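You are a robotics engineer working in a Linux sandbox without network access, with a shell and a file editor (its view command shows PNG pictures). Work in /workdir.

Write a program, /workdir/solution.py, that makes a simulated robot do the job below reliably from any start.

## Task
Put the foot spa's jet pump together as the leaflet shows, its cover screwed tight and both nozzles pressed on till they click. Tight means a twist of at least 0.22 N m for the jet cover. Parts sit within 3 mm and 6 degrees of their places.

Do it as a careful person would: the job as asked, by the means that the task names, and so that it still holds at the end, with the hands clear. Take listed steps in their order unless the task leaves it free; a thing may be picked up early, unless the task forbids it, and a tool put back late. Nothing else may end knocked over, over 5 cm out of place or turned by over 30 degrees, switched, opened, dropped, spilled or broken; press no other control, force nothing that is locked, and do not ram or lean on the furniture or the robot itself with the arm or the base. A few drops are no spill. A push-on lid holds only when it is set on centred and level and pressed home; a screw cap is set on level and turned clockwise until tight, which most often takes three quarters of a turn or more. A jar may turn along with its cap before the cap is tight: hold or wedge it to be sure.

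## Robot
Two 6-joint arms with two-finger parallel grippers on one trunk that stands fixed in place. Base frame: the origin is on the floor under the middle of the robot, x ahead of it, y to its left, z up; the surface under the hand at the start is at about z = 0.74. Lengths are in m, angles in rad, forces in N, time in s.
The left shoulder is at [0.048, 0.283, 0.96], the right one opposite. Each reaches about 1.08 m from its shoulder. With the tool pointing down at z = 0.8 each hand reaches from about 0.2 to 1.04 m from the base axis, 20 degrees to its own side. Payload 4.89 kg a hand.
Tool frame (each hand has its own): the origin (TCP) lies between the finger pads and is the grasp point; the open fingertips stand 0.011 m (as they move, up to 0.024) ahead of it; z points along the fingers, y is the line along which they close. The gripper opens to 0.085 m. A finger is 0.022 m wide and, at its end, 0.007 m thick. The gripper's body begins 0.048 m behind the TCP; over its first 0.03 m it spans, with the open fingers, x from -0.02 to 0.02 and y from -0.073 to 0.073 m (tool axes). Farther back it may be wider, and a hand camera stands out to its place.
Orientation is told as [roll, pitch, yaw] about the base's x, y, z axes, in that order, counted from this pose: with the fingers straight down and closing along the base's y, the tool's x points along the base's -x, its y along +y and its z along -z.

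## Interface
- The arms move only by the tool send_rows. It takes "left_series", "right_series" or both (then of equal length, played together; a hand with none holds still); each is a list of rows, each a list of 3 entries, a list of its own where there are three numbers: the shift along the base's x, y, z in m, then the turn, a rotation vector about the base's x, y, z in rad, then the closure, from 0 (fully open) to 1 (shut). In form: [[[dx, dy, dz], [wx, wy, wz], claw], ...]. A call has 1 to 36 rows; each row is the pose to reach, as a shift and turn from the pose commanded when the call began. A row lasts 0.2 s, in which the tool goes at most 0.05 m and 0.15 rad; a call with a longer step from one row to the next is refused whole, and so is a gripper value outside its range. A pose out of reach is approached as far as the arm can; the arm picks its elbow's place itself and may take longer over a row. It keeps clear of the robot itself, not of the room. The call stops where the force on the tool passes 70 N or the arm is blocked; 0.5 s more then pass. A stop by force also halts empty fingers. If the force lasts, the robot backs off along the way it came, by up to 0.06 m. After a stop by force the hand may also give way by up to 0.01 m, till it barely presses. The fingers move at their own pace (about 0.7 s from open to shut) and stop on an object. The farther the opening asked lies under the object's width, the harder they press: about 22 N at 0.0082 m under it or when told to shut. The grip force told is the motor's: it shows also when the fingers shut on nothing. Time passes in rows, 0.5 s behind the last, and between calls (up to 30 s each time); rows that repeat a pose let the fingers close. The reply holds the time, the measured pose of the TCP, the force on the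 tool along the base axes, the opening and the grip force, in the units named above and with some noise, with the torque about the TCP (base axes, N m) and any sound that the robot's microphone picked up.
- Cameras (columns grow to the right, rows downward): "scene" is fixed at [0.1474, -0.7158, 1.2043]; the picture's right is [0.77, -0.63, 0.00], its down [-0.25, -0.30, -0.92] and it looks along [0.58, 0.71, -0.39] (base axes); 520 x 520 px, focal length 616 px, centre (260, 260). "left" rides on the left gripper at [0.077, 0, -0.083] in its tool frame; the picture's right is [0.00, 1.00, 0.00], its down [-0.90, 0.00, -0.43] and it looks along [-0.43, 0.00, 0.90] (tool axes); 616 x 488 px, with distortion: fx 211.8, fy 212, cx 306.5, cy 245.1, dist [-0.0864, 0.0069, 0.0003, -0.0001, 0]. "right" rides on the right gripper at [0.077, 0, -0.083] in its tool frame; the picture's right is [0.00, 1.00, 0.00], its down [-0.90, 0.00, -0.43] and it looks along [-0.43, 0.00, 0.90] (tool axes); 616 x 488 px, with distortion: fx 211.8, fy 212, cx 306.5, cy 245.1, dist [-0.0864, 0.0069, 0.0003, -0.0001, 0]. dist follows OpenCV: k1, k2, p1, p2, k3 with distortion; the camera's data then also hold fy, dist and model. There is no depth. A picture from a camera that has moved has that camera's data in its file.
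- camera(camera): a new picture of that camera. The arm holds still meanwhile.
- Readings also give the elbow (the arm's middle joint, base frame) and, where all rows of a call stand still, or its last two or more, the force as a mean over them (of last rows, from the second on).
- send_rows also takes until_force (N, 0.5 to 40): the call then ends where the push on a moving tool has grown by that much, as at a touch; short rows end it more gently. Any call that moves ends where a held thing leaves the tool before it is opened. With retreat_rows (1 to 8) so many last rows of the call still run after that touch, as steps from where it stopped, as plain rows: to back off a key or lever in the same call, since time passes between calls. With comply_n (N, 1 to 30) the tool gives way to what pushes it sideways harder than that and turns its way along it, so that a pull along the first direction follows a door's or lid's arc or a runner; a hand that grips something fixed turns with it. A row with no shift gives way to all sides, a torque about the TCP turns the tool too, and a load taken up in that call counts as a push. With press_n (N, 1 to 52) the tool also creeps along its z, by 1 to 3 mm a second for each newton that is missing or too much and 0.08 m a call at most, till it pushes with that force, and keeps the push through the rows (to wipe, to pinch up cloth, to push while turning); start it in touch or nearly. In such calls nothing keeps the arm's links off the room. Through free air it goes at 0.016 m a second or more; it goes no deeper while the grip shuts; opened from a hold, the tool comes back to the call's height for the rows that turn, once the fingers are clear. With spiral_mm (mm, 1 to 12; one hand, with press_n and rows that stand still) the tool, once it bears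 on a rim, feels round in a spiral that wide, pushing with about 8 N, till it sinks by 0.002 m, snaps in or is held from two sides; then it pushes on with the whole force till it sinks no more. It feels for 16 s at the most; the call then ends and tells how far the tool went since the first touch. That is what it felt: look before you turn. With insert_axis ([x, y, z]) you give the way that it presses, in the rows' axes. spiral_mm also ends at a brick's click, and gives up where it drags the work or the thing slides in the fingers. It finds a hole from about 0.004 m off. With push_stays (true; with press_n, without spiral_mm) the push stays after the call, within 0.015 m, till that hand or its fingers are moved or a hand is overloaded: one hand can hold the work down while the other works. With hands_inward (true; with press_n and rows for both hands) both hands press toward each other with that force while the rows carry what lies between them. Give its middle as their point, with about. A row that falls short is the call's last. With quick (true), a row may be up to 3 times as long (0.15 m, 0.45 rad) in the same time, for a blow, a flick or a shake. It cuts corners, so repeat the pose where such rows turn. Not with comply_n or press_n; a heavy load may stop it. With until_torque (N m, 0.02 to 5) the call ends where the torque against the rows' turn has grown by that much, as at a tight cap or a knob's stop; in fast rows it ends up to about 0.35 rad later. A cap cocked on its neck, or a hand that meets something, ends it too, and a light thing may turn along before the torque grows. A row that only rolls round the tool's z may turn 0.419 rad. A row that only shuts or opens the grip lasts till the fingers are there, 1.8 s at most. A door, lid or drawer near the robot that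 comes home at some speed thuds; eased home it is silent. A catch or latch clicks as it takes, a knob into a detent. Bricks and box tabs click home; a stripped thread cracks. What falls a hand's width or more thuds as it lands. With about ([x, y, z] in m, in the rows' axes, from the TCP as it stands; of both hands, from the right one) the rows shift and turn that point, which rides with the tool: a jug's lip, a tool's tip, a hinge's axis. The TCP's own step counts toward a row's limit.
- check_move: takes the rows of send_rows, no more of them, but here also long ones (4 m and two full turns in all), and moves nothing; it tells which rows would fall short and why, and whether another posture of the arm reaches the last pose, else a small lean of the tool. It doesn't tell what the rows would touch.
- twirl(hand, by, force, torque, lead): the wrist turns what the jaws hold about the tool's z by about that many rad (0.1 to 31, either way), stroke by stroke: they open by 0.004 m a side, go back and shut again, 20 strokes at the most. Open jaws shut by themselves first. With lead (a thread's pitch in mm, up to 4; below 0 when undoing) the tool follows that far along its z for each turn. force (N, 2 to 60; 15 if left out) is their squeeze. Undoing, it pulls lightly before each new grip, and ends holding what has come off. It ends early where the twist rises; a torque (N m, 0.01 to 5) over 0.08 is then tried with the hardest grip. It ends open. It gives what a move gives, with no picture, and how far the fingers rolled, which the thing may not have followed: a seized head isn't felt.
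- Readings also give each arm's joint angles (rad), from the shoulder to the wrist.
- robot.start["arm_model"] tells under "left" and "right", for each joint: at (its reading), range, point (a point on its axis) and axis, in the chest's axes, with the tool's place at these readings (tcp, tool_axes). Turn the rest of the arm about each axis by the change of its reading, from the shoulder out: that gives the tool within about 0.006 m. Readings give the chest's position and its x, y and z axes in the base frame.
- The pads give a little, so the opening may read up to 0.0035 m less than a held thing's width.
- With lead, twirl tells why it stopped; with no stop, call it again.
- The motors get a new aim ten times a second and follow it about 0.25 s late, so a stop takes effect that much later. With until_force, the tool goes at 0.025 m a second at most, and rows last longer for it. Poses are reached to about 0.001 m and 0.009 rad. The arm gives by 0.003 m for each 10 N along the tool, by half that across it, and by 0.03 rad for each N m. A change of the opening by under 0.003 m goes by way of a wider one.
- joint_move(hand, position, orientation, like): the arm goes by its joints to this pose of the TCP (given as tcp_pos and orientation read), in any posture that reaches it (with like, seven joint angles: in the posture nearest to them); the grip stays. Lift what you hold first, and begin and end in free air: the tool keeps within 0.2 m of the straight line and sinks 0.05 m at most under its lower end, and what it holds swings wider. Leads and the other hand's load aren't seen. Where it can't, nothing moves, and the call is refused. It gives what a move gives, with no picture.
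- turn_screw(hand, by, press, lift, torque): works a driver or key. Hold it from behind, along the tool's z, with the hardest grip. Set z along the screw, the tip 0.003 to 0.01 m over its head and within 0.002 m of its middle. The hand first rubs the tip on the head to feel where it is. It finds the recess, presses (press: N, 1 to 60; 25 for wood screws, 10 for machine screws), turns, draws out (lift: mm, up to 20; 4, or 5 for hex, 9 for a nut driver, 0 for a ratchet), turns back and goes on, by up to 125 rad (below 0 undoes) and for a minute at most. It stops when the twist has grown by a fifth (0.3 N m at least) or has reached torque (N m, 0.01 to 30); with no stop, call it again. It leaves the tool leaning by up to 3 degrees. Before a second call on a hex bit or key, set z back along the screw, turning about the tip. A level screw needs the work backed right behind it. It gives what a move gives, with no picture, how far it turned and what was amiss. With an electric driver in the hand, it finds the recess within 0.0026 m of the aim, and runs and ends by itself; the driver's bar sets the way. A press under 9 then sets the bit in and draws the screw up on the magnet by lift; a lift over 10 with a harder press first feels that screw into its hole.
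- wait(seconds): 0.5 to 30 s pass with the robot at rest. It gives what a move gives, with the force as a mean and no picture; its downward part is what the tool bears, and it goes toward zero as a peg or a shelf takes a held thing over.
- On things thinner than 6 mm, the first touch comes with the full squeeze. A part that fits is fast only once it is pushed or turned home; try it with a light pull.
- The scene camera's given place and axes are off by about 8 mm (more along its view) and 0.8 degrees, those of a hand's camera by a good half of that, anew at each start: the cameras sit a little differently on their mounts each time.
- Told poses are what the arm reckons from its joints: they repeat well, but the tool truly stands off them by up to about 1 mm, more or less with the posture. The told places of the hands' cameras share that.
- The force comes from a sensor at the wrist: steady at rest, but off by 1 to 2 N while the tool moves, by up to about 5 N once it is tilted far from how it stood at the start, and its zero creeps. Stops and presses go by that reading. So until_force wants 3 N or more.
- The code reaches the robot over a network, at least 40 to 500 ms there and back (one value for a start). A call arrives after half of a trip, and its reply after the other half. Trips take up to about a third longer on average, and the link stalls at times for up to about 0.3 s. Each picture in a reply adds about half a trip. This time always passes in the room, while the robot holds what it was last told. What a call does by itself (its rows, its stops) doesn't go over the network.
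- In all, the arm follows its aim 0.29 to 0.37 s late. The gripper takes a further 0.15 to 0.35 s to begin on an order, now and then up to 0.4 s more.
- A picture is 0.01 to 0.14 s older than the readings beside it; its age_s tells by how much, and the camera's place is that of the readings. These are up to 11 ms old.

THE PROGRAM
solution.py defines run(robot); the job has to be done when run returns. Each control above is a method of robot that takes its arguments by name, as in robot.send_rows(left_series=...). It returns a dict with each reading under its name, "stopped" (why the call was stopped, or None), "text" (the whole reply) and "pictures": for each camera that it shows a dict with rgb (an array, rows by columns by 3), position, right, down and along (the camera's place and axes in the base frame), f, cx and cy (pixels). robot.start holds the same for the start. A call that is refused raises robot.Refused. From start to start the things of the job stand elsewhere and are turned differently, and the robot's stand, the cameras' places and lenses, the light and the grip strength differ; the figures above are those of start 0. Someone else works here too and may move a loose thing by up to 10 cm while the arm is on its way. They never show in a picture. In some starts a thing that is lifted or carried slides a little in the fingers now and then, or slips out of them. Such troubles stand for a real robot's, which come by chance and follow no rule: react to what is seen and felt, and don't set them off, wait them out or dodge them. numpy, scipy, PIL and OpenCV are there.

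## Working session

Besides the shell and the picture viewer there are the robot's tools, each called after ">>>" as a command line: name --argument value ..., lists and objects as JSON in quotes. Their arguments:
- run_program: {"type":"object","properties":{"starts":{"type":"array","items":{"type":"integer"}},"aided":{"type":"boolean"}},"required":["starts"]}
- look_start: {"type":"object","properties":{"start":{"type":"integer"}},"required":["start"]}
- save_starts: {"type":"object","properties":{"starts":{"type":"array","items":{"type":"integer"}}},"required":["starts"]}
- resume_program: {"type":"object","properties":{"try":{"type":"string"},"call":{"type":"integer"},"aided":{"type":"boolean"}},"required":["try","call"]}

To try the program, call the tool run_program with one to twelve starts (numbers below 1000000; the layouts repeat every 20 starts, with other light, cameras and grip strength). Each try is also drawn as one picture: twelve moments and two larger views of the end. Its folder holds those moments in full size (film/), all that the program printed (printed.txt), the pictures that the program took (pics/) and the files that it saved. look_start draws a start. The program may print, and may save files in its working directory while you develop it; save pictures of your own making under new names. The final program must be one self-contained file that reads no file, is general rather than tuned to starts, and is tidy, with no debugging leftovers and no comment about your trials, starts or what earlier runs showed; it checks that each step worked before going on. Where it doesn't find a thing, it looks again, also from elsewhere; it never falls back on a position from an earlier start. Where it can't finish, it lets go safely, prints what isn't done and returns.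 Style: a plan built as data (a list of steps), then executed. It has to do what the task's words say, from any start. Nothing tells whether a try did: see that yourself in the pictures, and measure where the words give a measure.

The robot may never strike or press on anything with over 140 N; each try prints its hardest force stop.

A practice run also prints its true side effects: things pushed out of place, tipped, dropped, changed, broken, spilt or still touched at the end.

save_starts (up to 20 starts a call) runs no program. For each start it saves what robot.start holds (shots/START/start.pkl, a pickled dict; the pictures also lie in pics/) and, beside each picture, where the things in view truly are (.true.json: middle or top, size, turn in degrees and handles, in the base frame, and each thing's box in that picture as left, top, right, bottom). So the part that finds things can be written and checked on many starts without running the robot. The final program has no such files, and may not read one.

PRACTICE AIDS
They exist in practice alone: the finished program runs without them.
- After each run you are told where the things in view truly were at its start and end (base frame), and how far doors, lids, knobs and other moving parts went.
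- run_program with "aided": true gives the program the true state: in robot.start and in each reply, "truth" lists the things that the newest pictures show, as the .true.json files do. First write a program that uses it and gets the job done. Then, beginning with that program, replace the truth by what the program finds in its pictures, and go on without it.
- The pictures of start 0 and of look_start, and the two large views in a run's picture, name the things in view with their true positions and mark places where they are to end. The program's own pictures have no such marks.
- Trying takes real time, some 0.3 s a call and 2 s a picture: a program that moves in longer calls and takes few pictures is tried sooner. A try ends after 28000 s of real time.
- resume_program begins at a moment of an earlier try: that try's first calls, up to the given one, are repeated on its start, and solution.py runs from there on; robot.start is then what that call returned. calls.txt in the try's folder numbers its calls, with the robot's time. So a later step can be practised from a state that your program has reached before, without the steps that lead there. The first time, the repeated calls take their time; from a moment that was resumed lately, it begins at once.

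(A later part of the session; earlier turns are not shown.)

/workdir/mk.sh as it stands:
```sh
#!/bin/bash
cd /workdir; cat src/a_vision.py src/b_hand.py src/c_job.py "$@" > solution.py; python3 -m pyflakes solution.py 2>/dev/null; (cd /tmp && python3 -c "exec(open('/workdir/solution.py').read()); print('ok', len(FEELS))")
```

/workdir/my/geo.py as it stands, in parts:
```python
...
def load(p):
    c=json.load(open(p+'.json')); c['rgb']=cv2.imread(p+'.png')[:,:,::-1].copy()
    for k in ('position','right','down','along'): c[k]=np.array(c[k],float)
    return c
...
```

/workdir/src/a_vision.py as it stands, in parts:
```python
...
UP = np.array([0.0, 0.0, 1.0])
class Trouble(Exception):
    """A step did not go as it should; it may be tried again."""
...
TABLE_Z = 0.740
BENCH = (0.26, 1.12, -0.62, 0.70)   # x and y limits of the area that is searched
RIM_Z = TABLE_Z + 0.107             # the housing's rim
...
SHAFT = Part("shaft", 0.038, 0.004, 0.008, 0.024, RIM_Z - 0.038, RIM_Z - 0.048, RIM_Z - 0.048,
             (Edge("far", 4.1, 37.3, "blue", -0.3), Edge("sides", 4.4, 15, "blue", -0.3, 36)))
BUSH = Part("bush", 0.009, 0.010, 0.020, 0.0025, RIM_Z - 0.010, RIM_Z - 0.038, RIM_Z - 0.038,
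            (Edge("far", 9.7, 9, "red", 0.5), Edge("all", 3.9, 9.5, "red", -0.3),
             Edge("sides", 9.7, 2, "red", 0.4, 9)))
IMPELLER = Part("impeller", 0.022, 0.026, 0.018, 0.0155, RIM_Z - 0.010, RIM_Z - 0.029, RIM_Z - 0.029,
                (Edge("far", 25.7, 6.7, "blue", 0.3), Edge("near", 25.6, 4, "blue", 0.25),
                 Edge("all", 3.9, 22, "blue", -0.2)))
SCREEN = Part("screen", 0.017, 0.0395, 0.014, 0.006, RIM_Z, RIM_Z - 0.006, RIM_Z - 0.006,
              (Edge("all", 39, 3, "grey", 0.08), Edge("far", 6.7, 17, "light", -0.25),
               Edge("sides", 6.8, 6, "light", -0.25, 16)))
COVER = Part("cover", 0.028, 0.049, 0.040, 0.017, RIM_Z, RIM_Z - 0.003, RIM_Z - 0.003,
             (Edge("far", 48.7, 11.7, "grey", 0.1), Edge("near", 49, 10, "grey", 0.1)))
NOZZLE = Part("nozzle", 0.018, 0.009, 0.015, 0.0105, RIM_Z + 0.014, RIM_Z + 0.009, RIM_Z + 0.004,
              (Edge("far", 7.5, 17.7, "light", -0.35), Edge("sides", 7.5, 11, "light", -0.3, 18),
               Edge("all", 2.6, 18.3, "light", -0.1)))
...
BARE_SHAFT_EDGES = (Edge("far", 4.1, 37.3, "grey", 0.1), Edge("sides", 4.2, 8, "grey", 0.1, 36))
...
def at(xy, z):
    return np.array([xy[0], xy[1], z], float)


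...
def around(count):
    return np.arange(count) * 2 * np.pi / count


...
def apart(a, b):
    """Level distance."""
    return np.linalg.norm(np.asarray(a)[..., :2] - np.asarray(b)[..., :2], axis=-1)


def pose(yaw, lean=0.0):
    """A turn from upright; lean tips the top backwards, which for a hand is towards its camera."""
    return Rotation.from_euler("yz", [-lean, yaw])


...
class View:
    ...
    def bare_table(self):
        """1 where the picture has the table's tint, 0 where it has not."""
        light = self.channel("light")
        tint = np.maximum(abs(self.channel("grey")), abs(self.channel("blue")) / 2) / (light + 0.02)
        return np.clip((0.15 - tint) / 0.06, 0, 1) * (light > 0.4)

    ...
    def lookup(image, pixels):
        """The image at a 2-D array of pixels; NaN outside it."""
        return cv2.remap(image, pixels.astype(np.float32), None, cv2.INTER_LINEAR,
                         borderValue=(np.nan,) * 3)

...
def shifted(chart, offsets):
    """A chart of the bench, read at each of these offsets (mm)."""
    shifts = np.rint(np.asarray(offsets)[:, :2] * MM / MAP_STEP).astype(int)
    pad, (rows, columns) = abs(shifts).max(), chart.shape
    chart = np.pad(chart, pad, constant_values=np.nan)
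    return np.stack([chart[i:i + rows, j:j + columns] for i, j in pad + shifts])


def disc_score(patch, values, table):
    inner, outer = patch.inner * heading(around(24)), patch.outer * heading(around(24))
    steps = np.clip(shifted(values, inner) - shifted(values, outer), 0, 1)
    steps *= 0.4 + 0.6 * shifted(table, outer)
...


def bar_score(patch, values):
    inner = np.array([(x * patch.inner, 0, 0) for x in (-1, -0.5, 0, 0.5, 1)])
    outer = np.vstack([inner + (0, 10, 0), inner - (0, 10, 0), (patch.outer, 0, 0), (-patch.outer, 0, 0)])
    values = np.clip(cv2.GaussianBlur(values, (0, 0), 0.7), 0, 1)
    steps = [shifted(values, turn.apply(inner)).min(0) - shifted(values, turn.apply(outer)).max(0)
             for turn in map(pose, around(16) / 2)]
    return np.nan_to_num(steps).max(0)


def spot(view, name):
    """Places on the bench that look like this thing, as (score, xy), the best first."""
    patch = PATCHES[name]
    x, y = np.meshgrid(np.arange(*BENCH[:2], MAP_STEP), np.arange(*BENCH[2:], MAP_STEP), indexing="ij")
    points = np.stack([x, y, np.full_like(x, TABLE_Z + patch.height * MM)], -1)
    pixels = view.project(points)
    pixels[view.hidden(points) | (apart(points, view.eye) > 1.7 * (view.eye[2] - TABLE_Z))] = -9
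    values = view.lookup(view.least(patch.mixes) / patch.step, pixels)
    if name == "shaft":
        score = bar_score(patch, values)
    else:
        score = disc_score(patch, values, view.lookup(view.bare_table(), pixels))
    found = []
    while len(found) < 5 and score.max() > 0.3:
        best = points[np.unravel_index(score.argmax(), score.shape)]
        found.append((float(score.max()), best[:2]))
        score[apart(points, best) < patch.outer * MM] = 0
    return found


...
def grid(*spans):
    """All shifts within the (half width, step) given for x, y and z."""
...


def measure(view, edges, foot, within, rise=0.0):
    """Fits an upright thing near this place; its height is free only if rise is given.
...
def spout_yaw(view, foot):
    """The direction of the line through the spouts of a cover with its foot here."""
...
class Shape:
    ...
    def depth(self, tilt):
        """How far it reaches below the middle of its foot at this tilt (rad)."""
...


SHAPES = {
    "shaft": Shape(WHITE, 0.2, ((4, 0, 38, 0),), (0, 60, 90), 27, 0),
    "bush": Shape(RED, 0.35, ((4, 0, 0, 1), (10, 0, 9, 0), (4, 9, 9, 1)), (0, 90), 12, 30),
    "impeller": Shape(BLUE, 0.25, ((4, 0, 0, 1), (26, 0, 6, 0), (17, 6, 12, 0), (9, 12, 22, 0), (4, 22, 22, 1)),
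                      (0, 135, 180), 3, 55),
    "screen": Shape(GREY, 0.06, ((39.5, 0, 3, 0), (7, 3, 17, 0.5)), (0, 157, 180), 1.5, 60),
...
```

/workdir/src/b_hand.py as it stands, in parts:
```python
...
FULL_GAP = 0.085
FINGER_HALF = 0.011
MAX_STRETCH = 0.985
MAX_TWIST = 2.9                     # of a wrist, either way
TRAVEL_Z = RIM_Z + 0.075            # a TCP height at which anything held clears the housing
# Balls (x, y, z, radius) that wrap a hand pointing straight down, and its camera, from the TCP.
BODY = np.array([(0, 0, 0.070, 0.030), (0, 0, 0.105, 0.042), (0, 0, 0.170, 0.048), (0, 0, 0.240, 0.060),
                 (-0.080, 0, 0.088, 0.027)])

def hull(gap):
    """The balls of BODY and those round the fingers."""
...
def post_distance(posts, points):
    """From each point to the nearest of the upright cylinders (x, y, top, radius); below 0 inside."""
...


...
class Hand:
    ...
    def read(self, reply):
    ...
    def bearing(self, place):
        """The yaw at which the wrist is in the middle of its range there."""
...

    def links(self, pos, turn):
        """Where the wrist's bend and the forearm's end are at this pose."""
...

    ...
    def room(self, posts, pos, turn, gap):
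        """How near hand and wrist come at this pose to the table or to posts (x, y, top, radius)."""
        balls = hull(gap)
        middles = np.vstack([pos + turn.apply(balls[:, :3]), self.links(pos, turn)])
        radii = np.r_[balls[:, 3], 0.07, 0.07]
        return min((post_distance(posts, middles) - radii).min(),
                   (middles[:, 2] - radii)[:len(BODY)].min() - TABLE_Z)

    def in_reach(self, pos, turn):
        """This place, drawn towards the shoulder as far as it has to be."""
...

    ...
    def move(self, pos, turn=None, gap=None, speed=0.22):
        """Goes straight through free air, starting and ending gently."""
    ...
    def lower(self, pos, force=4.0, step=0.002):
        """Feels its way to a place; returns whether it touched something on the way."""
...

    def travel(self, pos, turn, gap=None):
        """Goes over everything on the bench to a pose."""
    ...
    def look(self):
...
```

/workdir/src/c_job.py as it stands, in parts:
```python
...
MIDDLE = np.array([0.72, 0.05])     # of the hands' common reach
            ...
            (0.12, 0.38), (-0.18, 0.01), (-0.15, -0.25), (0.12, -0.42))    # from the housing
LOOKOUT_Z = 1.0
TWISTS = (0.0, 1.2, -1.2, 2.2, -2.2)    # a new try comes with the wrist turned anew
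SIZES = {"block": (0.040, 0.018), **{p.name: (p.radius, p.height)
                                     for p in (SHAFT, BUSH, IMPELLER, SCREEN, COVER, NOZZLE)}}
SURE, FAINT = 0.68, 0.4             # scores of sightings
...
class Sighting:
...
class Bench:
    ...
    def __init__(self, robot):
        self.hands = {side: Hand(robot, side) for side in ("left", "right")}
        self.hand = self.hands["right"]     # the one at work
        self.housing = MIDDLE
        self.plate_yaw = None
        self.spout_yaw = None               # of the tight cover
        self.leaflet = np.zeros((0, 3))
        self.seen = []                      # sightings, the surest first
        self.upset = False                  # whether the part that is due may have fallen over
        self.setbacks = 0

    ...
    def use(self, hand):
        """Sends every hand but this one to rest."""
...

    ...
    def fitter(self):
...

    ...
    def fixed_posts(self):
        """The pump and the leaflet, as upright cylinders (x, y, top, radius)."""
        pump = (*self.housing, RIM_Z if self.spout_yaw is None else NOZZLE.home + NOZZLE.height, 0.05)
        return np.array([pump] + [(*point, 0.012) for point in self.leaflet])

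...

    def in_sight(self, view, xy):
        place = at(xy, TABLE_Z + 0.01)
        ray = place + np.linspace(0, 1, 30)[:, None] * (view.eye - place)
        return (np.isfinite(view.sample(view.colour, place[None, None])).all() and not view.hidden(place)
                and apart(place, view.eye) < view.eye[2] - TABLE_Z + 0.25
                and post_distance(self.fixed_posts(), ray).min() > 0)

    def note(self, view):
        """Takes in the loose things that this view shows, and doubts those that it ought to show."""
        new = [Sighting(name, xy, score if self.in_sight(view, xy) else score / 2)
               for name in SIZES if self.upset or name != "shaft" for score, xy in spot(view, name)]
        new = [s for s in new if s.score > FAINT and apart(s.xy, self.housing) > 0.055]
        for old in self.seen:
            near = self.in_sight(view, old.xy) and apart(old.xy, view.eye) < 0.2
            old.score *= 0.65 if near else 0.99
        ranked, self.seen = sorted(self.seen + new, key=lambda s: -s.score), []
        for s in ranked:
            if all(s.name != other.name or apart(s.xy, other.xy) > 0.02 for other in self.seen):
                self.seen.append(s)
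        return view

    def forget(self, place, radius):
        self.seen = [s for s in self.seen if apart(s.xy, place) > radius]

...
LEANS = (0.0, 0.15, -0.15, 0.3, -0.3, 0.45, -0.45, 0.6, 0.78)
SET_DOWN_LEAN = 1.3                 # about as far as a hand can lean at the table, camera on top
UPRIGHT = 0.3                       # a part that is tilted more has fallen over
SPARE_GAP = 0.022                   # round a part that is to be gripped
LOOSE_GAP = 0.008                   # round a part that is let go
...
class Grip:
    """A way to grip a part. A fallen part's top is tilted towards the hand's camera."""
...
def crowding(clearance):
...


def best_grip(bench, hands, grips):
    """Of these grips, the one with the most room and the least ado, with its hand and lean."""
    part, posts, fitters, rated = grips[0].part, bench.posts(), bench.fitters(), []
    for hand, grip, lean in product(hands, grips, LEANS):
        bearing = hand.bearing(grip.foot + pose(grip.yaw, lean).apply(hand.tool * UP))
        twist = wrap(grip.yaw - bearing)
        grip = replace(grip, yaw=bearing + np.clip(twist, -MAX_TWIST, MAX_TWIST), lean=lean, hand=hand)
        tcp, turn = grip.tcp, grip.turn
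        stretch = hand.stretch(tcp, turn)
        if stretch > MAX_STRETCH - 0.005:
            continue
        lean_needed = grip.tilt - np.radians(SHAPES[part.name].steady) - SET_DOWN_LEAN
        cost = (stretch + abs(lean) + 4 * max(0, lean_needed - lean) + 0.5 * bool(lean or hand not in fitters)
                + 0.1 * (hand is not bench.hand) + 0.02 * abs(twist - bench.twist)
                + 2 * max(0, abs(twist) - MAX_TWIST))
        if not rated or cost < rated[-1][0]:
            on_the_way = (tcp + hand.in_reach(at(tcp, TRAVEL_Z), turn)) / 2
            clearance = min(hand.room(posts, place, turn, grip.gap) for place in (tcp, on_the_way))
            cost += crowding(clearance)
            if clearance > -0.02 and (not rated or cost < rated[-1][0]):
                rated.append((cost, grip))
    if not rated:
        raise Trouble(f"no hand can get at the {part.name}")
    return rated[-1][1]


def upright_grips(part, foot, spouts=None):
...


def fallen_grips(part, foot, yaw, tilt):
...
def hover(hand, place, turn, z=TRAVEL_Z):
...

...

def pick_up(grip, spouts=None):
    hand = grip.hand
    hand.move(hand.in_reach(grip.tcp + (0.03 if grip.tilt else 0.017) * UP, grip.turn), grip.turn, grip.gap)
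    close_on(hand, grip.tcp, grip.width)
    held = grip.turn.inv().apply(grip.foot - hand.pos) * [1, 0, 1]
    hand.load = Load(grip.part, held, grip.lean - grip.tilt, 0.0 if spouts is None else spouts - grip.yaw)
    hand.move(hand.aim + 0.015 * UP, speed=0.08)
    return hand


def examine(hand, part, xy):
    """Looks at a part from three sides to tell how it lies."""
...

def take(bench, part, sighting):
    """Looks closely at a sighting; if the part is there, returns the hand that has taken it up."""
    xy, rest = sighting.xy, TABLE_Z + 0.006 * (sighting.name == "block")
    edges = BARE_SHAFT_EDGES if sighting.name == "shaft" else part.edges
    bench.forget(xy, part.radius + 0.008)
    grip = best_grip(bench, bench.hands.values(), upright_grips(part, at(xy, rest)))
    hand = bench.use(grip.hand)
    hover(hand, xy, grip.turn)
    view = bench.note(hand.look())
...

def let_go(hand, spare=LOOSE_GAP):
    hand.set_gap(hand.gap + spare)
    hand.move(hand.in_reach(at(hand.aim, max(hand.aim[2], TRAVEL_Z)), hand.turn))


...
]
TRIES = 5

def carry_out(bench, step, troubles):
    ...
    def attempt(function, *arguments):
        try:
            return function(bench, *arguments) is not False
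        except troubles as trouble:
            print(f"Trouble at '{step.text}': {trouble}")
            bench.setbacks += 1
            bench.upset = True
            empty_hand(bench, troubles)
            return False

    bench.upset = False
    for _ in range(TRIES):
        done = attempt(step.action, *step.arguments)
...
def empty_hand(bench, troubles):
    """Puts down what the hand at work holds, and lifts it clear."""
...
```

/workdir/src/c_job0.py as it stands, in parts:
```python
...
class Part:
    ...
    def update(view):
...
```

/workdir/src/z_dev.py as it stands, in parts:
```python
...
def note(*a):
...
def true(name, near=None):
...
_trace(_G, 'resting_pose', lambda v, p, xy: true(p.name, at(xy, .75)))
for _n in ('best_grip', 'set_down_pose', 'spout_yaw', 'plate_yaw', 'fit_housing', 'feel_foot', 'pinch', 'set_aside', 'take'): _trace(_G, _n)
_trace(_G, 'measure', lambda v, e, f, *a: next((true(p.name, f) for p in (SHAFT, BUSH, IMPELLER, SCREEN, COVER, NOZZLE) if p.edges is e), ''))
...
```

View /workdir/my/a.png

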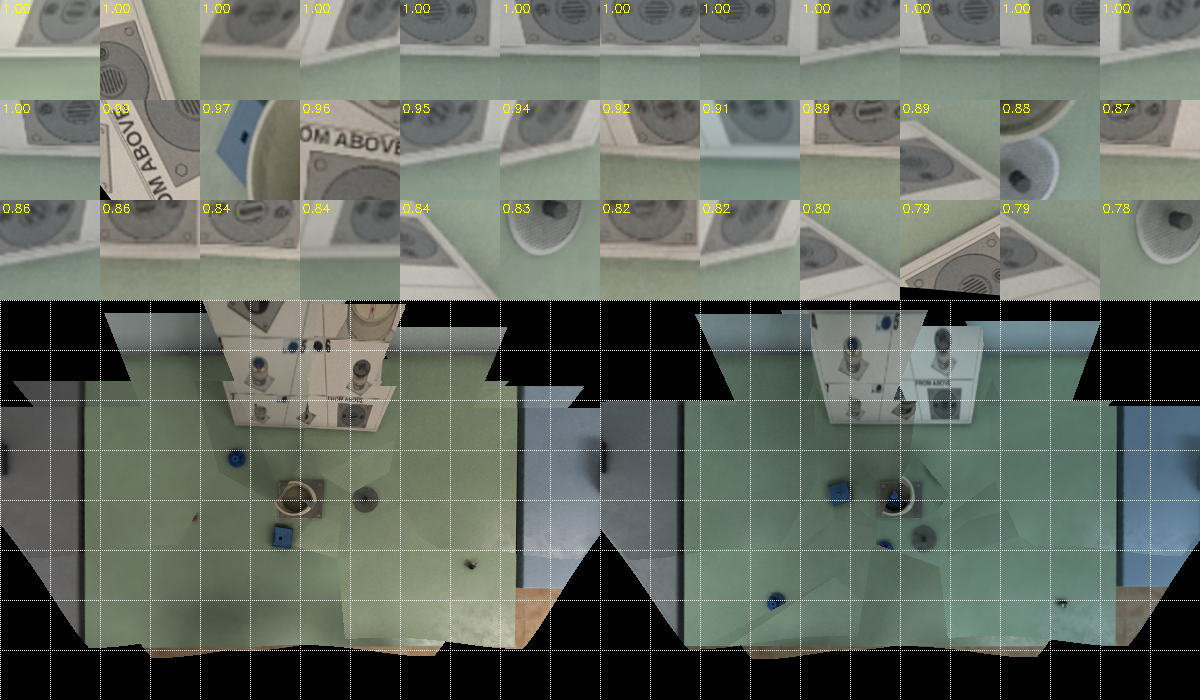

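```bash
cd /workdir && python3 - <<'E'
p='src/a_vision.py'; s=open(p).read()
def rep(a,b):
    global s
    assert s.count(a)==1,(s.count(a),a); s=s.replace(a,b)
rep('''def bar_score(patch, values):''','''def bar_score(patch, values, table):''')
rep('''    steps = [shifted(values, turn.apply(inner)).min(0) - shifted(values, turn.apply(outer)).max(0)
             for turn in map(pose, around(16) / 2)]
''','''    steps = [(shifted(values, turn.apply(inner)).min(0) - shifted(values, turn.apply(outer)).max(0))
             * (0.5 + 0.5 * shifted(table, turn.apply(outer)).mean(0)) for turn in map(pose, around(16) / 2)]
''')
rep('''    values = view.lookup(view.least(patch.mixes) / patch.step, pixels)
    if name == "shaft":
        score = bar_score(patch, values)
    else:
        score = disc_score(patch, values, view.lookup(view.bare_table(), pixels))
    found = []
''','''    values, table = (view.lookup(image, pixels) for image in (view.least(patch.mixes), view.bare_table()))
    score, found = (bar_score if name == "shaft" else disc_score)(patch, values / patch.step, table), []
''')
rep('BENCH = (0.26, 1.12, -0.62, 0.70)','BENCH = (0.24, 1.12, -0.66, 0.74)')
open(p,'w').write(s)

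p='src/b_hand.py'; s=open(p).read()
rep('''                 (-0.080, 0, 0.088, 0.027)])''','''                 (0.030, 0, 0.092, 0.024), (-0.080, 0, 0.088, 0.027)])''')
rep('''MAX_STRETCH = 0.985
''','''MAX_STRETCH = 0.985
TRUNK_X = 0.17                      # the wrists stay ahead of this
''')
rep('''        """How near hand and wrist come at this pose to the table or to posts (x, y, top, radius)."""
        balls = hull(gap)
        middles = np.vstack([pos + turn.apply(balls[:, :3]), self.links(pos, turn)])
        radii = np.r_[balls[:, 3], 0.07, 0.07]
        return min((post_distance(posts, middles) - radii).min(),
                   (middles[:, 2] - radii)[:len(BODY)].min() - TABLE_Z)
''','''        """How near hand and wrist come at this pose to trunk, table or posts (x, y, top, radius)."""
        balls = hull(gap)
        middles = np.vstack([self.links(pos, turn), pos + turn.apply(balls[:, :3])])
        radii = np.r_[0.075, 0.075, balls[:, 3]]
        return min((middles[:, 0] - radii).min() - TRUNK_X,
                   (middles[:, 2] - radii)[:2 + len(BODY)].min() - TABLE_Z,
                   (post_distance(posts, middles) - radii).min())
''')
open(p,'w').write(s)

p='src/c_job.py'; s=open(p).read()
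rep('''        self.upset = False                  # whether the part that is due may have fallen over
''','''        self.upset = set()                  # the parts that may have fallen over
''')
rep('''               for name in SIZES if self.upset or name != "shaft" for score, xy in spot(view, name)]
        new = [s for s in new if s.score > FAINT and apart(s.xy, self.housing) > 0.055]
''','''               for name in SIZES if SHAFT in self.upset or name != "shaft" for score, xy in spot(view, name)]
        new = [s for s in new if s.score > FAINT and self.is_free(s.xy)]
''')
rep('''    def in_sight(self, view, xy):''','''    def is_free(self, xy):
        """Whether a loose thing can lie there."""
        return ((abs(xy - self.housing) < TABLE_HALF).all()
                and post_distance(self.fixed_posts(), at(xy, TABLE_Z)[None])[0] > 0.004)

    def in_sight(self, view, xy):''')
rep('''LOOKOUT_Z = 1.0
''','''LOOKOUT_Z = 1.0
TABLE_HALF = (0.42, 0.61)           # the pump is bolted in the table's middle
''')
rep('''        return np.array([pump] + [(*point, 0.012) for point in self.leaflet])''','''        return np.array([pump] + [(x + 0.008, y, z, 0.012) for x, y, z in self.leaflet])''')
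rep('SET_DOWN_LEAN = 1.3 ','SET_DOWN_LEAN = 1.2 ')
rep('''    """Of these grips, the one with the most room and the least ado, with its hand and lean."""
    part, posts, fitters, rated = grips[0].part, bench.posts(), bench.fitters(), []
''','''    """Of these grips, the one with the most room and the least ado, with its hand and lean; or None."""
    posts, fitters, best, least = bench.posts(), bench.fitters(), None, np.inf
''')
rep('np.radians(SHAPES[part.name].steady) - SET','np.radians(SHAPES[grip.part.name].steady) - SET')
rep('''        if not rated or cost < rated[-1][0]:
''','''        if cost < least:
''')
rep('''            if clearance > -0.02 and (not rated or cost < rated[-1][0]):
                rated.append((cost, grip))
    if not rated:
        raise Trouble(f"no hand can get at the {part.name}")
    return rated[-1][1]
''','''            if clearance > -0.02 and cost < least:
                best, least = grip, cost
    return best
''')
a=s.index('def take(bench'); b=s.index('def let_go(')
s=s[:a]+'''def take_upright(bench, view, part, edges, foot):
    """Measures a standing part from above and from close by, and picks it up if it is there."""
    hand = bench.hand
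    foot, agreement = measure(view, edges, foot, 0.008)
    if agreement < 0.35:
        return None
    spouts = spout_yaw(view, foot) if part is COVER else None
    grip = best_grip(bench, [hand], upright_grips(part, foot, spouts))
    if grip is None:
        return None
    hover(hand, foot, grip.turn)
    close = hand.in_reach(grip.tcp + (part.height - part.grip + 0.012) * UP, grip.turn)
    hand.move(close, grip.turn, FULL_GAP if part.radius > 0.03 else grip.gap)
    grip.foot, agreement = measure(hand.look(), edges, foot, 0.006)
    if agreement > (0.7 if part is NOZZLE else 0.4):
        return pick_up(grip, spouts)
    bench.look_round()
    return None


def take(bench, part, sighting):
    """Looks closely at a sighting; if the part is there, returns the hand that has taken it up."""
    xy, rest = sighting.xy, TABLE_Z + SHAFT_HOLE_Z * (sighting.name == "block")
    edges = BARE_SHAFT_EDGES if sighting.name == "shaft" else part.edges
    bench.forget(xy, part.radius + 0.008)
    grip = best_grip(bench, bench.hands.values(), upright_grips(part, at(xy, rest)))
    if grip is None:
        return None
    hand = bench.use(grip.hand)
    hover(hand, xy, grip.turn)
    view = bench.note(hand.look())
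    again = [s.xy for s in bench.seen if s.name == sighting.name and apart(s.xy, xy) < 0.03]
    xy = again[0] if again else xy
    bench.forget(xy, part.radius + 0.008)
    if part in bench.upset:
        xy, yaw, tilt, contrast = examine(hand, part, xy)
        if contrast < 0.45:
            return None
        if tilt > UPRIGHT:
            grip = best_grip(bench, [hand], fallen_grips(part, xy, yaw, tilt))
            return grip and pick_up(grip)
    if take_upright(bench, view, part, edges, at(xy, rest)):
        return hand
    if again:
        bench.upset.add(part)
    return None


def set_down_pose(load):
    """The lean at which the load stands on the table as upright as it can, and the TCP from there."""
    for lean in np.linspace(max(load.lean, -1.45), 0, 80):
        turn = pose(0, lean)
        tcp = SHAPES[load.part.name].depth(lean - load.lean) * UP - turn.apply(load.foot)
        if tcp[2] + (turn.apply(BODY[:, :3])[:, 2] - BODY[:, 3]).min() > 0.003:
            break
    return lean, tcp


def free_place(bench, hand, lean, offset):
    """A roomy place from which a part can be taken up again, and the hand's yaw there."""
    posts, fitters, places = bench.posts(), bench.fitters(), []
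    leans = (lean, 0.0, 0.6) if hand.load.lean < -2 else (lean, 0.0)
    twists = (0.0, 0.8, -0.8, 1.5, -1.5) if lean < -0.5 else (0.0,)
    for foot, twist in product(at(MIDDLE - [0.09, 0], TABLE_Z) + grid((0.18, 0.03), (0.45, 0.03), (0, 1)), twists):
        yaw = hand.bearing(foot) + twist
        tcp, turns = foot + pose(yaw).apply(offset), [pose(yaw, each) for each in leans]
        stretch = max(*(hand.stretch(at(tcp, TRAVEL_Z), turn) for turn in turns),
                      min(fitter.stretch(at(foot, TRAVEL_Z), pose(yaw)) for fitter in fitters))
        free = (apart(posts, foot) - posts[:, 3]).min() - hand.load.part.radius
        cost = crowding(free / 3) + 50 * max(0, stretch - 0.95) + 0.1 * apart(foot, hand.aim) + 0.01 * abs(twist)
        if not places or cost < places[-1][0]:
            cost += crowding(min(hand.room(posts, tcp + 0.03 * UP, turn, FULL_GAP) for turn in turns) / 1.5)
            if not places or cost < places[-1][0]:
                places.append((cost, foot, yaw))
    return places[-1][1:]


def set_aside(bench, hand):
    """Stands the held part on a free place, as upright as the hand can."""
    part, (lean, offset) = hand.load.part, set_down_pose(hand.load)
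    foot, yaw = free_place(bench, hand, lean, offset)
    tcp = foot + pose(yaw).apply(offset)
    hand.travel(at(tcp, TRAVEL_Z), pose(yaw))
    hand.travel(tcp + 0.035 * UP, pose(yaw, lean))
    if not hand.lower(tcp + 0.006 * UP, step=0.005):
        hand.lower(tcp - 0.003 * UP, 3.0, 0.0007)
    let_go(hand, SPARE_GAP)
    hand.move(hand.aim, pose(yaw))
    bench.seen.insert(0, Sighting(part.name, foot[:2], 1.0))


'''+s[b:]
rep('''def pick_up(grip, spouts=None):
    hand = grip.hand
''','''def pick_up(grip, spouts=None):
    hand = grip.hand
    if grip.tilt:
        hover(hand, grip.tcp, grip.turn)
''')
rep('''SPARE_GAP = 0.022 ''','''SHAFT_HOLE_Z = 0.006                # the floor of the drying block's hole, above the table
SPARE_GAP = 0.022 ''')
rep('''    def forget(self, place, radius):''','''    def look_round(self):
        """Lifts the hand at work for a wider view of where it is."""
        hand = self.hand
        turn = pose(hand.turn.as_euler("xyz")[2])
        hand.travel(hand.in_reach(at(hand.aim, LOOKOUT_Z - 0.03), turn), turn, FULL_GAP)
        self.note(hand.look())

    def forget(self, place, radius):''')
rep('''            bench.upset = True
            empty_hand(bench, troubles)
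            return False

    bench.upset = False
''','''            bench.upset.update(step.arguments)
            empty_hand(bench, troubles)
            with suppress(*troubles):
                bench.look_round()
            return False

''')
rep('TRIES = 5','TRIES = 8')
open(p,'w').write(s)
E
cat > src/x_sab.py <<'E'

# sabotage: after the first pick of each part, put it down fallen over
_fetch = fetch; _DONE = set()
def fetch(bench, part):
    hand = _fetch(bench, part); key = _STATE['step'].text
    if key in _DONE or part is COVER: return hand
    _DONE.add(key); rng = np.random.default_rng(int(hand.pos[0] * 1e5))
    hand.load.lean = -3; foot, b = free_place(bench, hand, -1.45, at((0, 0), .055)); xy = foot[:2]
    pre = {SHAFT: 0, BUSH: .2, IMPELLER: .85, SCREEN: .85, NOZZLE: .85 * ('second' in key)}[part]
    if pre:
        hand.travel(at(xy, TABLE_Z + .01) - pose(b).apply(hand.load.foot), pose(b)); hand.lower(hand.aim - .015 * UP); let_go(hand)
        g = Grip(replace(part, grip=.002, width=.052) if part is IMPELLER else replace(part, grip=.005) if part is NOZZLE else part, at(xy, TABLE_Z), b, 0, pre, hand)
        hover(hand, g.tcp, g.turn); pick_up(g)
    lean = -1.45 if part is not SHAFT else -0.6
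    yaw = b + (rng.uniform(-1.3, 1.3) if part is SHAFT else 0)
    hand.travel(at(xy, TRAVEL_Z), pose(yaw))
    hand.travel(at(xy, .79 if part is not SHAFT else .785), pose(yaw, lean)); let_go(hand, .03); hand.move(hand.aim, pose(b))
    hand.look(); note('LANDED', part.name, true(part.name, at(xy, .75)))
    raise Trouble('sabotage')
E
sed -i "s/'set_down_pose', /'set_down_pose', 'free_place', /" src/z_dev.py
./mk.sh src/z_dev.py src/x_sab.py
```

```text
ok 23
```

>>> run_program --starts '[1,2,3,5,0,17]' --aided true

```text
start 1: the program ran to its end; ended at 1355 s after 671 calls; force stops 0; side effects: none; picture: runs/017_start1/film.png
truly, at the start (base frame, m): ceramic shaft middle [0.546, 0.113, 0.765], turned -98.0 degrees; thrust bush middle [0.607, 0.38, 0.744], turned 48.0 degrees; impeller middle [0.784, 0.25, 0.751], turned -108.0 degrees; hair screen middle [0.659, -0.134, 0.748], turned -138.0 degrees; jet cover middle [0.695, -0.304, 0.754], turned 173.0 degrees; jet nozzle middle [0.529, -0.254, 0.749], turned -89.0 degrees; jet nozzle middle [0.749, -0.095, 0.749], turned -107.0 degrees; drying block middle [0.546, 0.113, 0.749], turned -98.0 degrees
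truly, at the end (base frame, m): impeller middle [0.657, 0.06, 0.829], turned 23.0 degrees; jet cover middle [0.657, 0.06, 0.853], turned 85.0 degrees; jet nozzle middle [0.66, 0.096, 0.86], turned -27.0 degrees; jet nozzle middle [0.654, 0.024, 0.86], turned -110.0 degrees
Trouble at 'stand the shaft in the housing': sabotage
Trouble at 'slide the thrust bush onto the shaft': sabotage
Trouble at 'slide the impeller onto the shaft': sabotage
Trouble at 'lay the hair screen on its ledge': sabotage
Trouble at 'press the first nozzle on': sabotage
Trouble at 'press the second nozzle on': sabotage
The jet pump is assembled.

start 2: the program ran to its end; ended at 1204 s after 637 calls; force stops 0; side effects: none; picture: runs/017_start2/film.png
truly, at the start (base frame, m): ceramic shaft middle [0.775, 0.241, 0.765], turned -74.0 degrees; thrust bush middle [0.894, 0.065, 0.744], turned 30.0 degrees; impeller middle [0.607, 0.105, 0.751], turned 168.0 degrees; hair screen middle [0.64, -0.012, 0.748], turned 5.0 degrees; jet cover middle [0.856, -0.073, 0.754], turned 43.0 degrees; jet nozzle middle [0.733, -0.084, 0.749], turned 26.0 degrees; jet nozzle middle [0.792, -0.215, 0.749], turned 108.0 degrees; drying block middle [0.775, 0.241, 0.749], turned -74.0 degrees
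truly, at the end (base frame, m): hair screen middle [0.757, 0.06, 0.85], turned -19.0 degrees; jet cover middle [0.757, 0.06, 0.853], turned 86.0 degrees; jet nozzle middle [0.759, 0.096, 0.86], turned 102.0 degrees; jet nozzle middle [0.755, 0.024, 0.86], turned -116.0 degrees
Trouble at 'stand the shaft in the housing': sabotage
Trouble at 'slide the thrust bush onto the shaft': sabotage
Trouble at 'slide the impeller onto the shaft': sabotage
Trouble at 'lay the hair screen on its ledge': sabotage
Trouble at 'press the first nozzle on': sabotage
Trouble at 'press the second nozzle on': the fingers did not close on the part
Trouble at 'press the second nozzle on': sabotage
The jet pump is assembled.

start 3: the program ran to its end; ended at 1275 s after 623 calls; force stops 0; side effects: none; picture: runs/017_start3/film.png
truly, at the start (base frame, m): ceramic shaft middle [0.58, 0.239, 0.765], turned -124.0 degrees; thrust bush middle [0.602, 0.019, 0.744], turned 91.0 degrees; impeller middle [0.712, -0.014, 0.751], turned 170.0 degrees; hair screen middle [0.806, 0.277, 0.748], turned 132.0 degrees; jet cover middle [0.669, -0.122, 0.754], turned 73.0 degrees; jet nozzle middle [0.835, 0.105, 0.749], turned 56.0 degrees; jet nozzle middle [0.766, -0.122, 0.749], turned 73.0 degrees; drying block middle [0.58, 0.239, 0.749], turned -124.0 degrees
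truly, at the end (base frame, m): jet cover middle [0.707, 0.11, 0.853], turned -92.0 degrees; jet nozzle middle [0.708, 0.146, 0.86], turned -159.0 degrees; jet nozzle middle [0.706, 0.074, 0.86], turned -97.0 degrees
Trouble at 'stand the shaft in the housing': sabotage
Trouble at 'stand the shaft in the housing': the fingers met something on their way down
Trouble at 'slide the thrust bush onto the shaft': it slipped out of the fingers
Trouble at 'slide the impeller onto the shaft': sabotage
Trouble at 'lay the hair screen on its ledge': sabotage
Trouble at 'press the first nozzle on': it slipped out of the fingers
Trouble at 'press the second nozzle on': it slipped out of the fingers
The jet pump is assembled.

start 5: the program ran to its end; ended at 1243 s after 597 calls; force stops 0; side effects: none; picture: runs/017_start5/film.png
truly, at the start (base frame, m): ceramic shaft middle [0.666, 0.135, 0.765], turned -92.0 degrees; thrust bush middle [0.657, 0.203, 0.744], turned 137.0 degrees; impeller middle [0.823, 0.209, 0.751], turned -131.0 degrees; hair screen middle [0.81, -0.044, 0.748], turned -80.0 degrees; jet cover middle [0.761, -0.349, 0.754], turned 52.0 degrees; jet nozzle middle [0.815, -0.21, 0.749], turned 25.0 degrees; jet nozzle middle [0.57, -0.22, 0.749], turned 158.0 degrees; drying block middle [0.666, 0.135, 0.749], turned -92.0 degrees
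truly, at the end (base frame, m): hair screen middle [0.707, -0.041, 0.85], turned 13.0 degrees; jet cover middle [0.707, -0.04, 0.853], turned -94.0 degrees; jet nozzle middle [0.704, -0.076, 0.86], turned -28.0 degrees; jet nozzle middle [0.71, -0.004, 0.86], turned 152.0 degrees
Trouble at 'stand the shaft in the housing': sabotage
Trouble at 'slide the thrust bush onto the shaft': the fingers did not close on the part
Trouble at 'slide the impeller onto the shaft': sabotage
Trouble at 'slide the impeller onto the shaft': it slipped out of the fingers
Trouble at 'lay the hair screen on its ledge': sabotage
Trouble at 'press the first nozzle on': it slipped out of the fingers
Trouble at 'press the second nozzle on': it slipped out of the fingers
The jet pump is assembled.

start 0: the program ran to its end; ended at 1534 s after 702 calls; force stops 0; side effects: none; picture: runs/017_start0/film.png
truly, at the start (base frame, m): ceramic shaft middle [0.705, 0.116, 0.765], turned -80.0 degrees; thrust bush middle [0.683, 0.189, 0.744], turned 89.0 degrees; impeller middle [0.812, 0.211, 0.751], turned 168.0 degrees; hair screen middle [0.897, 0.035, 0.748], turned -107.0 degrees; jet cover middle [0.674, -0.395, 0.754], turned -150.0 degrees; jet nozzle middle [0.813, -0.164, 0.749], turned -127.0 degrees; jet nozzle middle [0.756, -0.108, 0.749], turned -92.0 degrees; drying block middle [0.705, 0.116, 0.749], turned -80.0 degrees
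truly, at the end (base frame, m): hair screen middle [0.757, 0.01, 0.85], turned -170.0 degrees; jet cover middle [0.757, 0.01, 0.853], turned 88.0 degrees; jet nozzle middle [0.759, 0.046, 0.86], turned -114.0 degrees; jet nozzle middle [0.755, -0.026, 0.86], turned 157.0 degrees
Trouble at 'stand the shaft in the housing': sabotage
Trouble at 'slide the thrust bush onto the shaft': sabotage
Trouble at 'slide the impeller onto the shaft': sabotage
Trouble at 'lay the hair screen on its ledge': sabotage
Trouble at 'press the first nozzle on': sabotage
Trouble at 'press the second nozzle on': sabotage
The jet pump is assembled.

start 17: the program ran to its end; ended at 2401 s after 1106 calls; force stops 0; side effects: none; picture: runs/017_start17/film.png
truly, at the start (base frame, m): ceramic shaft middle [0.698, 0.225, 0.765], turned -54.0 degrees; thrust bush middle [0.913, 0.288, 0.744], turned -48.0 degrees; impeller middle [0.785, -0.082, 0.751], turned -16.0 degrees; hair screen middle [0.937, -0.081, 0.748], turned 105.0 degrees; jet cover middle [0.787, -0.205, 0.754], turned -139.0 degrees; jet nozzle middle [0.935, 0.133, 0.749], turned 166.0 degrees; jet nozzle middle [0.752, -0.319, 0.749], turned 155.0 degrees; drying block middle [0.698, 0.225, 0.749], turned -54.0 degrees
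truly, at the end (base frame, m): jet cover middle [0.807, 0.06, 0.853], turned -93.0 degrees; jet nozzle middle [0.767, 0.138, 0.749], turned -123.0 degrees; jet nozzle middle [0.809, 0.096, 0.86], turned -91.0 degrees
Trouble at 'stand the shaft in the housing': sabotage
Trouble at 'slide the thrust bush onto the shaft': sabotage
Trouble at 'slide the impeller onto the shaft': sabotage
Trouble at 'lay the hair screen on its ledge': sabotage
Trouble at 'press the first nozzle on': sabotage
Trouble at 'press the second nozzle on': sabotage
Trouble at 'press the second nozzle on': the nozzle was not found
Trouble at 'press the second nozzle on': the nozzle was not found
Trouble at 'press the second nozzle on': the nozzle was not found
Trouble at 'press the second nozzle on': the nozzle was not found
Trouble at 'press the second nozzle on': the nozzle was not found
Trouble at 'press the second nozzle on': the nozzle was not found
Trouble at 'press the second nozzle on': the nozzle was not found
Not done: press the second nozzle on; take the hands clear
```

```bash
cd /workdir && for s in 1 2 3 5 0; do echo "--- $s"; grep "LANDED\|resting_pose\|!!\|>>" runs/017_start$s/notes.txt | grep -v "snap" | sed 's/resting_pose ((. . .)/rp/; s/; the commanded pose.*//' | cut -c1-150; done
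```

```text
--- 1
47 LANDED shaft ((0.535 0.223 0.744) -34 90)
67 rp shaft [0.532 0.218]) -> ([0.5241 0.2076 0.7447] -2.148 1.576 0.836) ((0.535 0.223 0.744) -34 90)
92 rp shaft [0.54 0.23]) -> ([0.5383 0.2295 0.7419] 2.004 0.0139 0.5426) ((0.539 0.229 0.759) -111 180)
140 LANDED bush ((0.689 0.135 0.75) 112 90)
169 rp bush [0.688 0.134]) -> ([0.6943 0.137 0.7492] 0.5705 1.6 0.6531) ((0.689 0.135 0.75) 112 90)
194 rp bush [0.6 0.23]) -> ([0.5999 0.2298 0.7407] -1.033 0.0208 0.9171) ((0.6 0.23 0.744) -172 0)
244 LANDED impeller ((0.77 0.306 0.751) 44 180)
266 rp impeller [0.77 0.31]) -> ([0.7708 0.3061 0.7636] -2.111 3.12 0.8909) ((0.77 0.306 0.751) 44 180)
291 rp impeller [0.698 0.33]) -> ([0.697 0.3314 0.7417] 0.7887 0.0205 0.93) ((0.697 0.332 0.751) 177 0)
343 LANDED screen ((0.646 -0.121 0.748) 88 180)
362 rp screen [0.644 -0.126]) -> ([0.6465 -0.122 0.757] 1.692 3.121 0.738) ((0.646 -0.121 0.748) 88 180)
386 rp screen [0.65 -0.14]) -> ([0.6485 -0.1404 0.7401] -1.944 0.0417 0.8067) ((0.648 -0.139 0.748) 76 0)
460   >> (stopped in row 24 (right hand): the torque grew by the amount asked
495 LANDED nozzle ((0.548 -0.254 0.749) 105 90)
514 rp nozzle [0.554 -0.25]) -> ([0.5401 -0.2565 0.7476] -2.893 1.483 0.6773) ((0.548 -0.254 0.749) 105 90)
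540 rp nozzle [0.544 -0.25]) -> ([0.5446 -0.2484 0.7395] 1.621 0.0451 0.6985) ((0.544 -0.248 0.749) -112 0)
573 rp nozzle [0.75 -0.096]) -> ([0.7508 -0.0957 0.7395] 0.0154 0.0499 0.8364) ((0.749 -0.095 0.749) -107 0)
600 LANDED nozzle ((0.8 0.046 0.749) 21 90)
621 rp nozzle [0.804 0.038]) -> ([0.8018 0.0547 0.7469] 1.706 1.54 0.7612) ((0.8 0.046 0.749) 21 90)
648 rp nozzle [0.754 -0.106]) -> ([0.7547 -0.1045 0.7392] 0.5693 0.0969 0.8327) ((0.752 -0.104 0.749) -114 0)
--- 2
47 LANDED shaft ((0.591 0.287 0.744) -69 90)
67 rp shaft [0.586 0.284]) -> ([0.5727 0.2802 0.7449] -2.763 1.601 0.8158) ((0.591 0.287 0.744) -69 90)
92 rp shaft [0.57 0.29]) -> ([0.5697 0.2898 0.7412] 2.386 0.0255 0.4803) ((0.57 0.289 0.759) -104 180)
140 LANDED bush ((0.617 0.22 0.744) -30 0)
159 rp bush [0.616 0.22]) -> ([0.6168 0.2197 0.7407] 0.1639 0.0094 0.9063) ((0.617 0.22 0.744) -30 0)
208 LANDED impeller ((0.609 0.169 0.751) 113 0)
228 rp impeller [0.61 0.168]) -> ([0.6093 0.1685 0.7415] -0.4053 0.0071 0.8807) ((0.609 0.169 0.751) 113 0)
277 LANDED screen ((0.6 -0.026 0.748) 168 180)
298 rp screen [0.598 -0.028]) -> ([0.6006 -0.0258 0.7561] 0.7604 3.081 0.7856) ((0.6 -0.026 0.748) 168 180)
322 rp screen [0.592 -0.03]) -> ([0.5907 -0.0295 0.7391] -2.53 0.0388 0.8027) ((0.59 -0.029 0.748) -159 0)
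397   >> (stopped in row 24 (right hand): the torque grew by the amount asked
431 LANDED nozzle ((0.772 -0.223 0.749) -173 180)
451 rp nozzle [0.734 -0.084]) -> ([0.7351 -0.0835 0.7405] 0.275 0.17 0.8186) ((0.733 -0.084 0.749) 26 0)
482 rp nozzle [0.772 -0.224]) -> ([0.7721 -0.2232 0.7573] -2.83 3.032 0.7822) ((0.772 -0.223 0.749) -173 180)
487 !! take (. nozzle (nozzle [0.774 -0.224] 0.7045)) the fingers did not close on the part
509 rp nozzle [0.854 -0.276]) -> ([0.8558 -0.2761 0.7572] -2.898 3.012 0.7937) ((0.855 -0.276 0.749) -170 180)
535 rp nozzle [0.812 -0.262]) -> ([0.8118 -0.2778 0.7479] -1.532 1.522 0.7376) ((0.81 -0.269 0.749) 5 90)
562 rp nozzle [0.812 -0.252]) -> ([0.8129 -0.2523 0.7401] 0.8644 0.101 0.812) ((0.811 -0.253 0.749) -71 0)
590 LANDED nozzle ((0.807 -0.1 0.749) 112 0)
610 rp nozzle [0.806 -0.1]) -> ([0.8083 -0.1001 0.7409] -0.1078 0.097 0.8083) ((0.807 -0.1 0.749) 112 0)
--- 3
47 LANDED shaft ((0.553 0.273 0.753) 84 58)
67 rp shaft [0.58 0.24]) -> ([0.5411 0.2654 0.7567] -2.633 1.403 0.6042) ((0.553 0.273 0.753) 84 58)
72 !! take (. shaft (block [0.58 0.24] 0.9732)) the fingers met something on their way down
92 rp shaft [0.542 0.28]) -> ([0.5288 0.2729 0.7446] -2.65 1.527 0.7537) ((0.547 0.281 0.744) -63 90)
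116 rp shaft [0.48 0.29]) -> ([0.4781 0.2899 0.7414] 0.1053 0.0371 0.5232) ((0.478 0.289 0.759) -123 180)
164   >> (heard: thud)
185 rp bush [0.528 0.056]) -> ([0.5287 0.0556 0.7406] 0.7408 0.0182 0.9364) ((0.529 0.056 0.744) 63 180)
234 LANDED impeller ((0.518 0.041 0.751) 80 180)
253 rp impeller [0.514 0.04]) -> ([0.5177 0.0407 0.7638] -2.222 3.125 0.9253) ((0.518 0.041 0.751) 80 180)
278 rp impeller [0.482 0.05]) -> ([0.4812 0.0497 0.7424] 0.2361 0.0164 0.9245) ((0.482 0.049 0.751) 17 0)
328 LANDED screen ((0.814 0.302 0.748) 3 180)
348 rp screen [0.818 0.302]) -> ([0.8139 0.3021 0.7571] -1.395 3.136 0.8131) ((0.814 0.302 0.748) 3 180)
372 rp screen [0.812 0.31]) -> ([0.8128 0.31 0.7392] 1.079 0.023 0.8369) ((0.813 0.31 0.748) -95 0)
445   >> (stopped in row 24 (right hand): the torque grew by the amount asked
472   >> (stopped in row 6 (right hand): the held thing left the tool
493 rp nozzle [0.834 0.104]) -> ([0.8341 0.1045 0.7407] -2.917 0.0367 0.8036) ((0.835 0.105 0.749) 56 0)
527 rp nozzle [0.79 -0.132]) -> ([0.7805 -0.1429 0.7467] -2.031 1.546 0.7527) ((0.783 -0.136 0.749) 150 100)
554 rp nozzle [0.782 -0.132]) -> ([0.7826 -0.1323 0.7403] 0.6235 0.0757 0.831) ((0.782 -0.133 0.749) -145 0)
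577   >> (heard: thud stopped in row 9 (right hand): the held thing left the tool
598 rp nozzle [0.604 -0.204]) -> ([0.6033 -0.2033 0.7401] -2.139 0.0303 0.7908) ((0.604 -0.203 0.749) 119 0)
--- 5
47 LANDED shaft ((0.561 0.196 0.744) -72 90)
67 rp shaft [0.556 0.194]) -> ([0.5784 0.2025 0.7435] 0.3276 1.563 0.8551) ((0.561 0.196 0.744) -72 90)
92 rp shaft [0.54 0.2]) -> ([0.54 0.2001 0.7417] 2.397 0.0243 0.5828) ((0.541 0.199 0.759) -115 180)
150 rp bush [0.618 0.208]) -> ([0.618 0.2081 0.7405] -2.476 0.0245 0.9144) ((0.618 0.208 0.744) 21 0)
200 LANDED impeller ((0.833 0.226 0.765) -42 90)
228 rp impeller [0.836 0.268]) -> ([0.8381 0.2345 0.7638] 0.4105 2.135 0.6088) ((0.833 0.226 0.765) -42 90)
236   >> (stopped in row 10 (left hand): the held thing left the tool
236 !! set_aside (. left) it slipped out of the fingers
256 rp impeller [0.556 0.232]) -> ([0.5547 0.2302 0.7417] -1.109 0.0147 0.938) ((0.554 0.23 0.751) 179 0)
305 LANDED screen ((0.554 0.231 0.748) 121 180)
324 rp screen [0.556 0.232]) -> ([0.5535 0.2318 0.7572] 0.976 3.135 0.883) ((0.554 0.231 0.748) 121 180)
348 rp screen [0.56 0.228]) -> ([0.5598 0.229 0.74] 2.044 0.0108 0.8661) ((0.56 0.229 0.748) 28 0)
421   >> (stopped in row 24 (right hand): the torque grew by the amount asked
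451   >> (heard: thud stopped in row 5 (right hand): the held thing left the tool
472 rp nozzle [0.57 -0.22]) -> ([0.5697 -0.2195 0.7394] 1.978 0.0131 0.7913) ((0.57 -0.22 0.749) 158 0)
504 rp nozzle [0.896 -0.28]) -> ([0.9118 -0.2808 0.7484] -0.2522 1.631 0.7873) ((0.903 -0.28 0.749) 71 90)
530 rp nozzle [0.81 -0.28]) -> ([0.8099 -0.2798 0.7396] 0.4775 0.0201 0.8041) ((0.81 -0.28 0.749) -12 0)
551   >> (stopped in row 6 (right hand): the held thing left the tool
572 rp nozzle [0.82 -0.286]) -> ([0.8217 -0.2835 0.7396] 1.143 0.0893 0.8168) ((0.821 -0.285 0.749) 177 0)
--- 0
47 LANDED shaft ((0.566 0.211 0.744) -166 90)
67 rp shaft [0.564 0.214]) -> ([0.5702 0.1931 0.7444] -1.341 1.587 0.7891) ((0.566 0.211 0.744) -166 90)
93 rp shaft [0.57 0.23]) -> ([0.5684 0.2308 0.7406] 2.953 0.0191 0.5281) ((0.569 0.23 0.759) -135 180)
147 LANDED bush ((0.636 0.168 0.75) -163 90)
166 rp bush [0.636 0.166]) -> ([0.6369 0.1636 0.7495] -1.277 1.57 0.8903) ((0.636 0.168 0.75) -163 90)
191 rp bush [0.6 0.23]) -> ([0.6002 0.2302 0.7399] 2.658 0.018 0.9142) None
210 rp bush [0.578 0.324]) -> ([0.5769 0.3238 0.7401] 2.834 0.0348 0.9211) ((0.577 0.324 0.744) -47 180)
260 LANDED impeller ((0.806 0.226 0.751) 154 180)
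280 rp impeller [0.804 0.224]) -> ([0.8058 0.2261 0.7628] -2.912 3.106 0.8416) ((0.806 0.226 0.751) 154 180)
305 rp impeller [0.81 0.246]) -> ([0.81 0.2456 0.7411] -0.3293 0.0079 0.8688) ((0.81 0.245 0.751) 87 0)
375 LANDED screen ((0.838 0.245 0.748) 39 180)
395 rp screen [0.84 0.244]) -> ([0.8379 0.2448 0.7559] 2.127 3.124 0.79) ((0.838 0.245 0.748) 39 180)
419 rp screen [0.812 0.282]) -> ([0.8125 0.2823 0.7388] 0.7257 0.0101 0.8583) ((0.812 0.282 0.748) -149 0)
492   >> (stopped in row 24 (right hand): the torque grew by the amount asked
552 LANDED nozzle ((0.711 -0.098 0.749) -136 90)
572 rp nozzle [0.814 -0.164]) -> ([0.8148 -0.1638 0.7402] 0.5115 0.0928 0.8175) ((0.813 -0.164 0.749) -127 0)
604 rp nozzle [0.716 -0.104]) -> ([0.7064 -0.0917 0.7478] 2.299 1.5 0.7794) ((0.711 -0.098 0.749) -136 90)
630 rp nozzle [0.662 -0.162]) -> ([0.663 -0.1619 0.7397] -0.5288 0.0259 0.804) ((0.662 -0.162 0.749) 72 0)
657 LANDED nozzle ((0.519 -0.226 0.749) 20 0)
677 rp nozzle [0.52 -0.226]) -> ([0.5194 -0.2257 0.74] 1.801 0.0361 0.7563) ((0.519 -0.226 0.749) 20 0)
```

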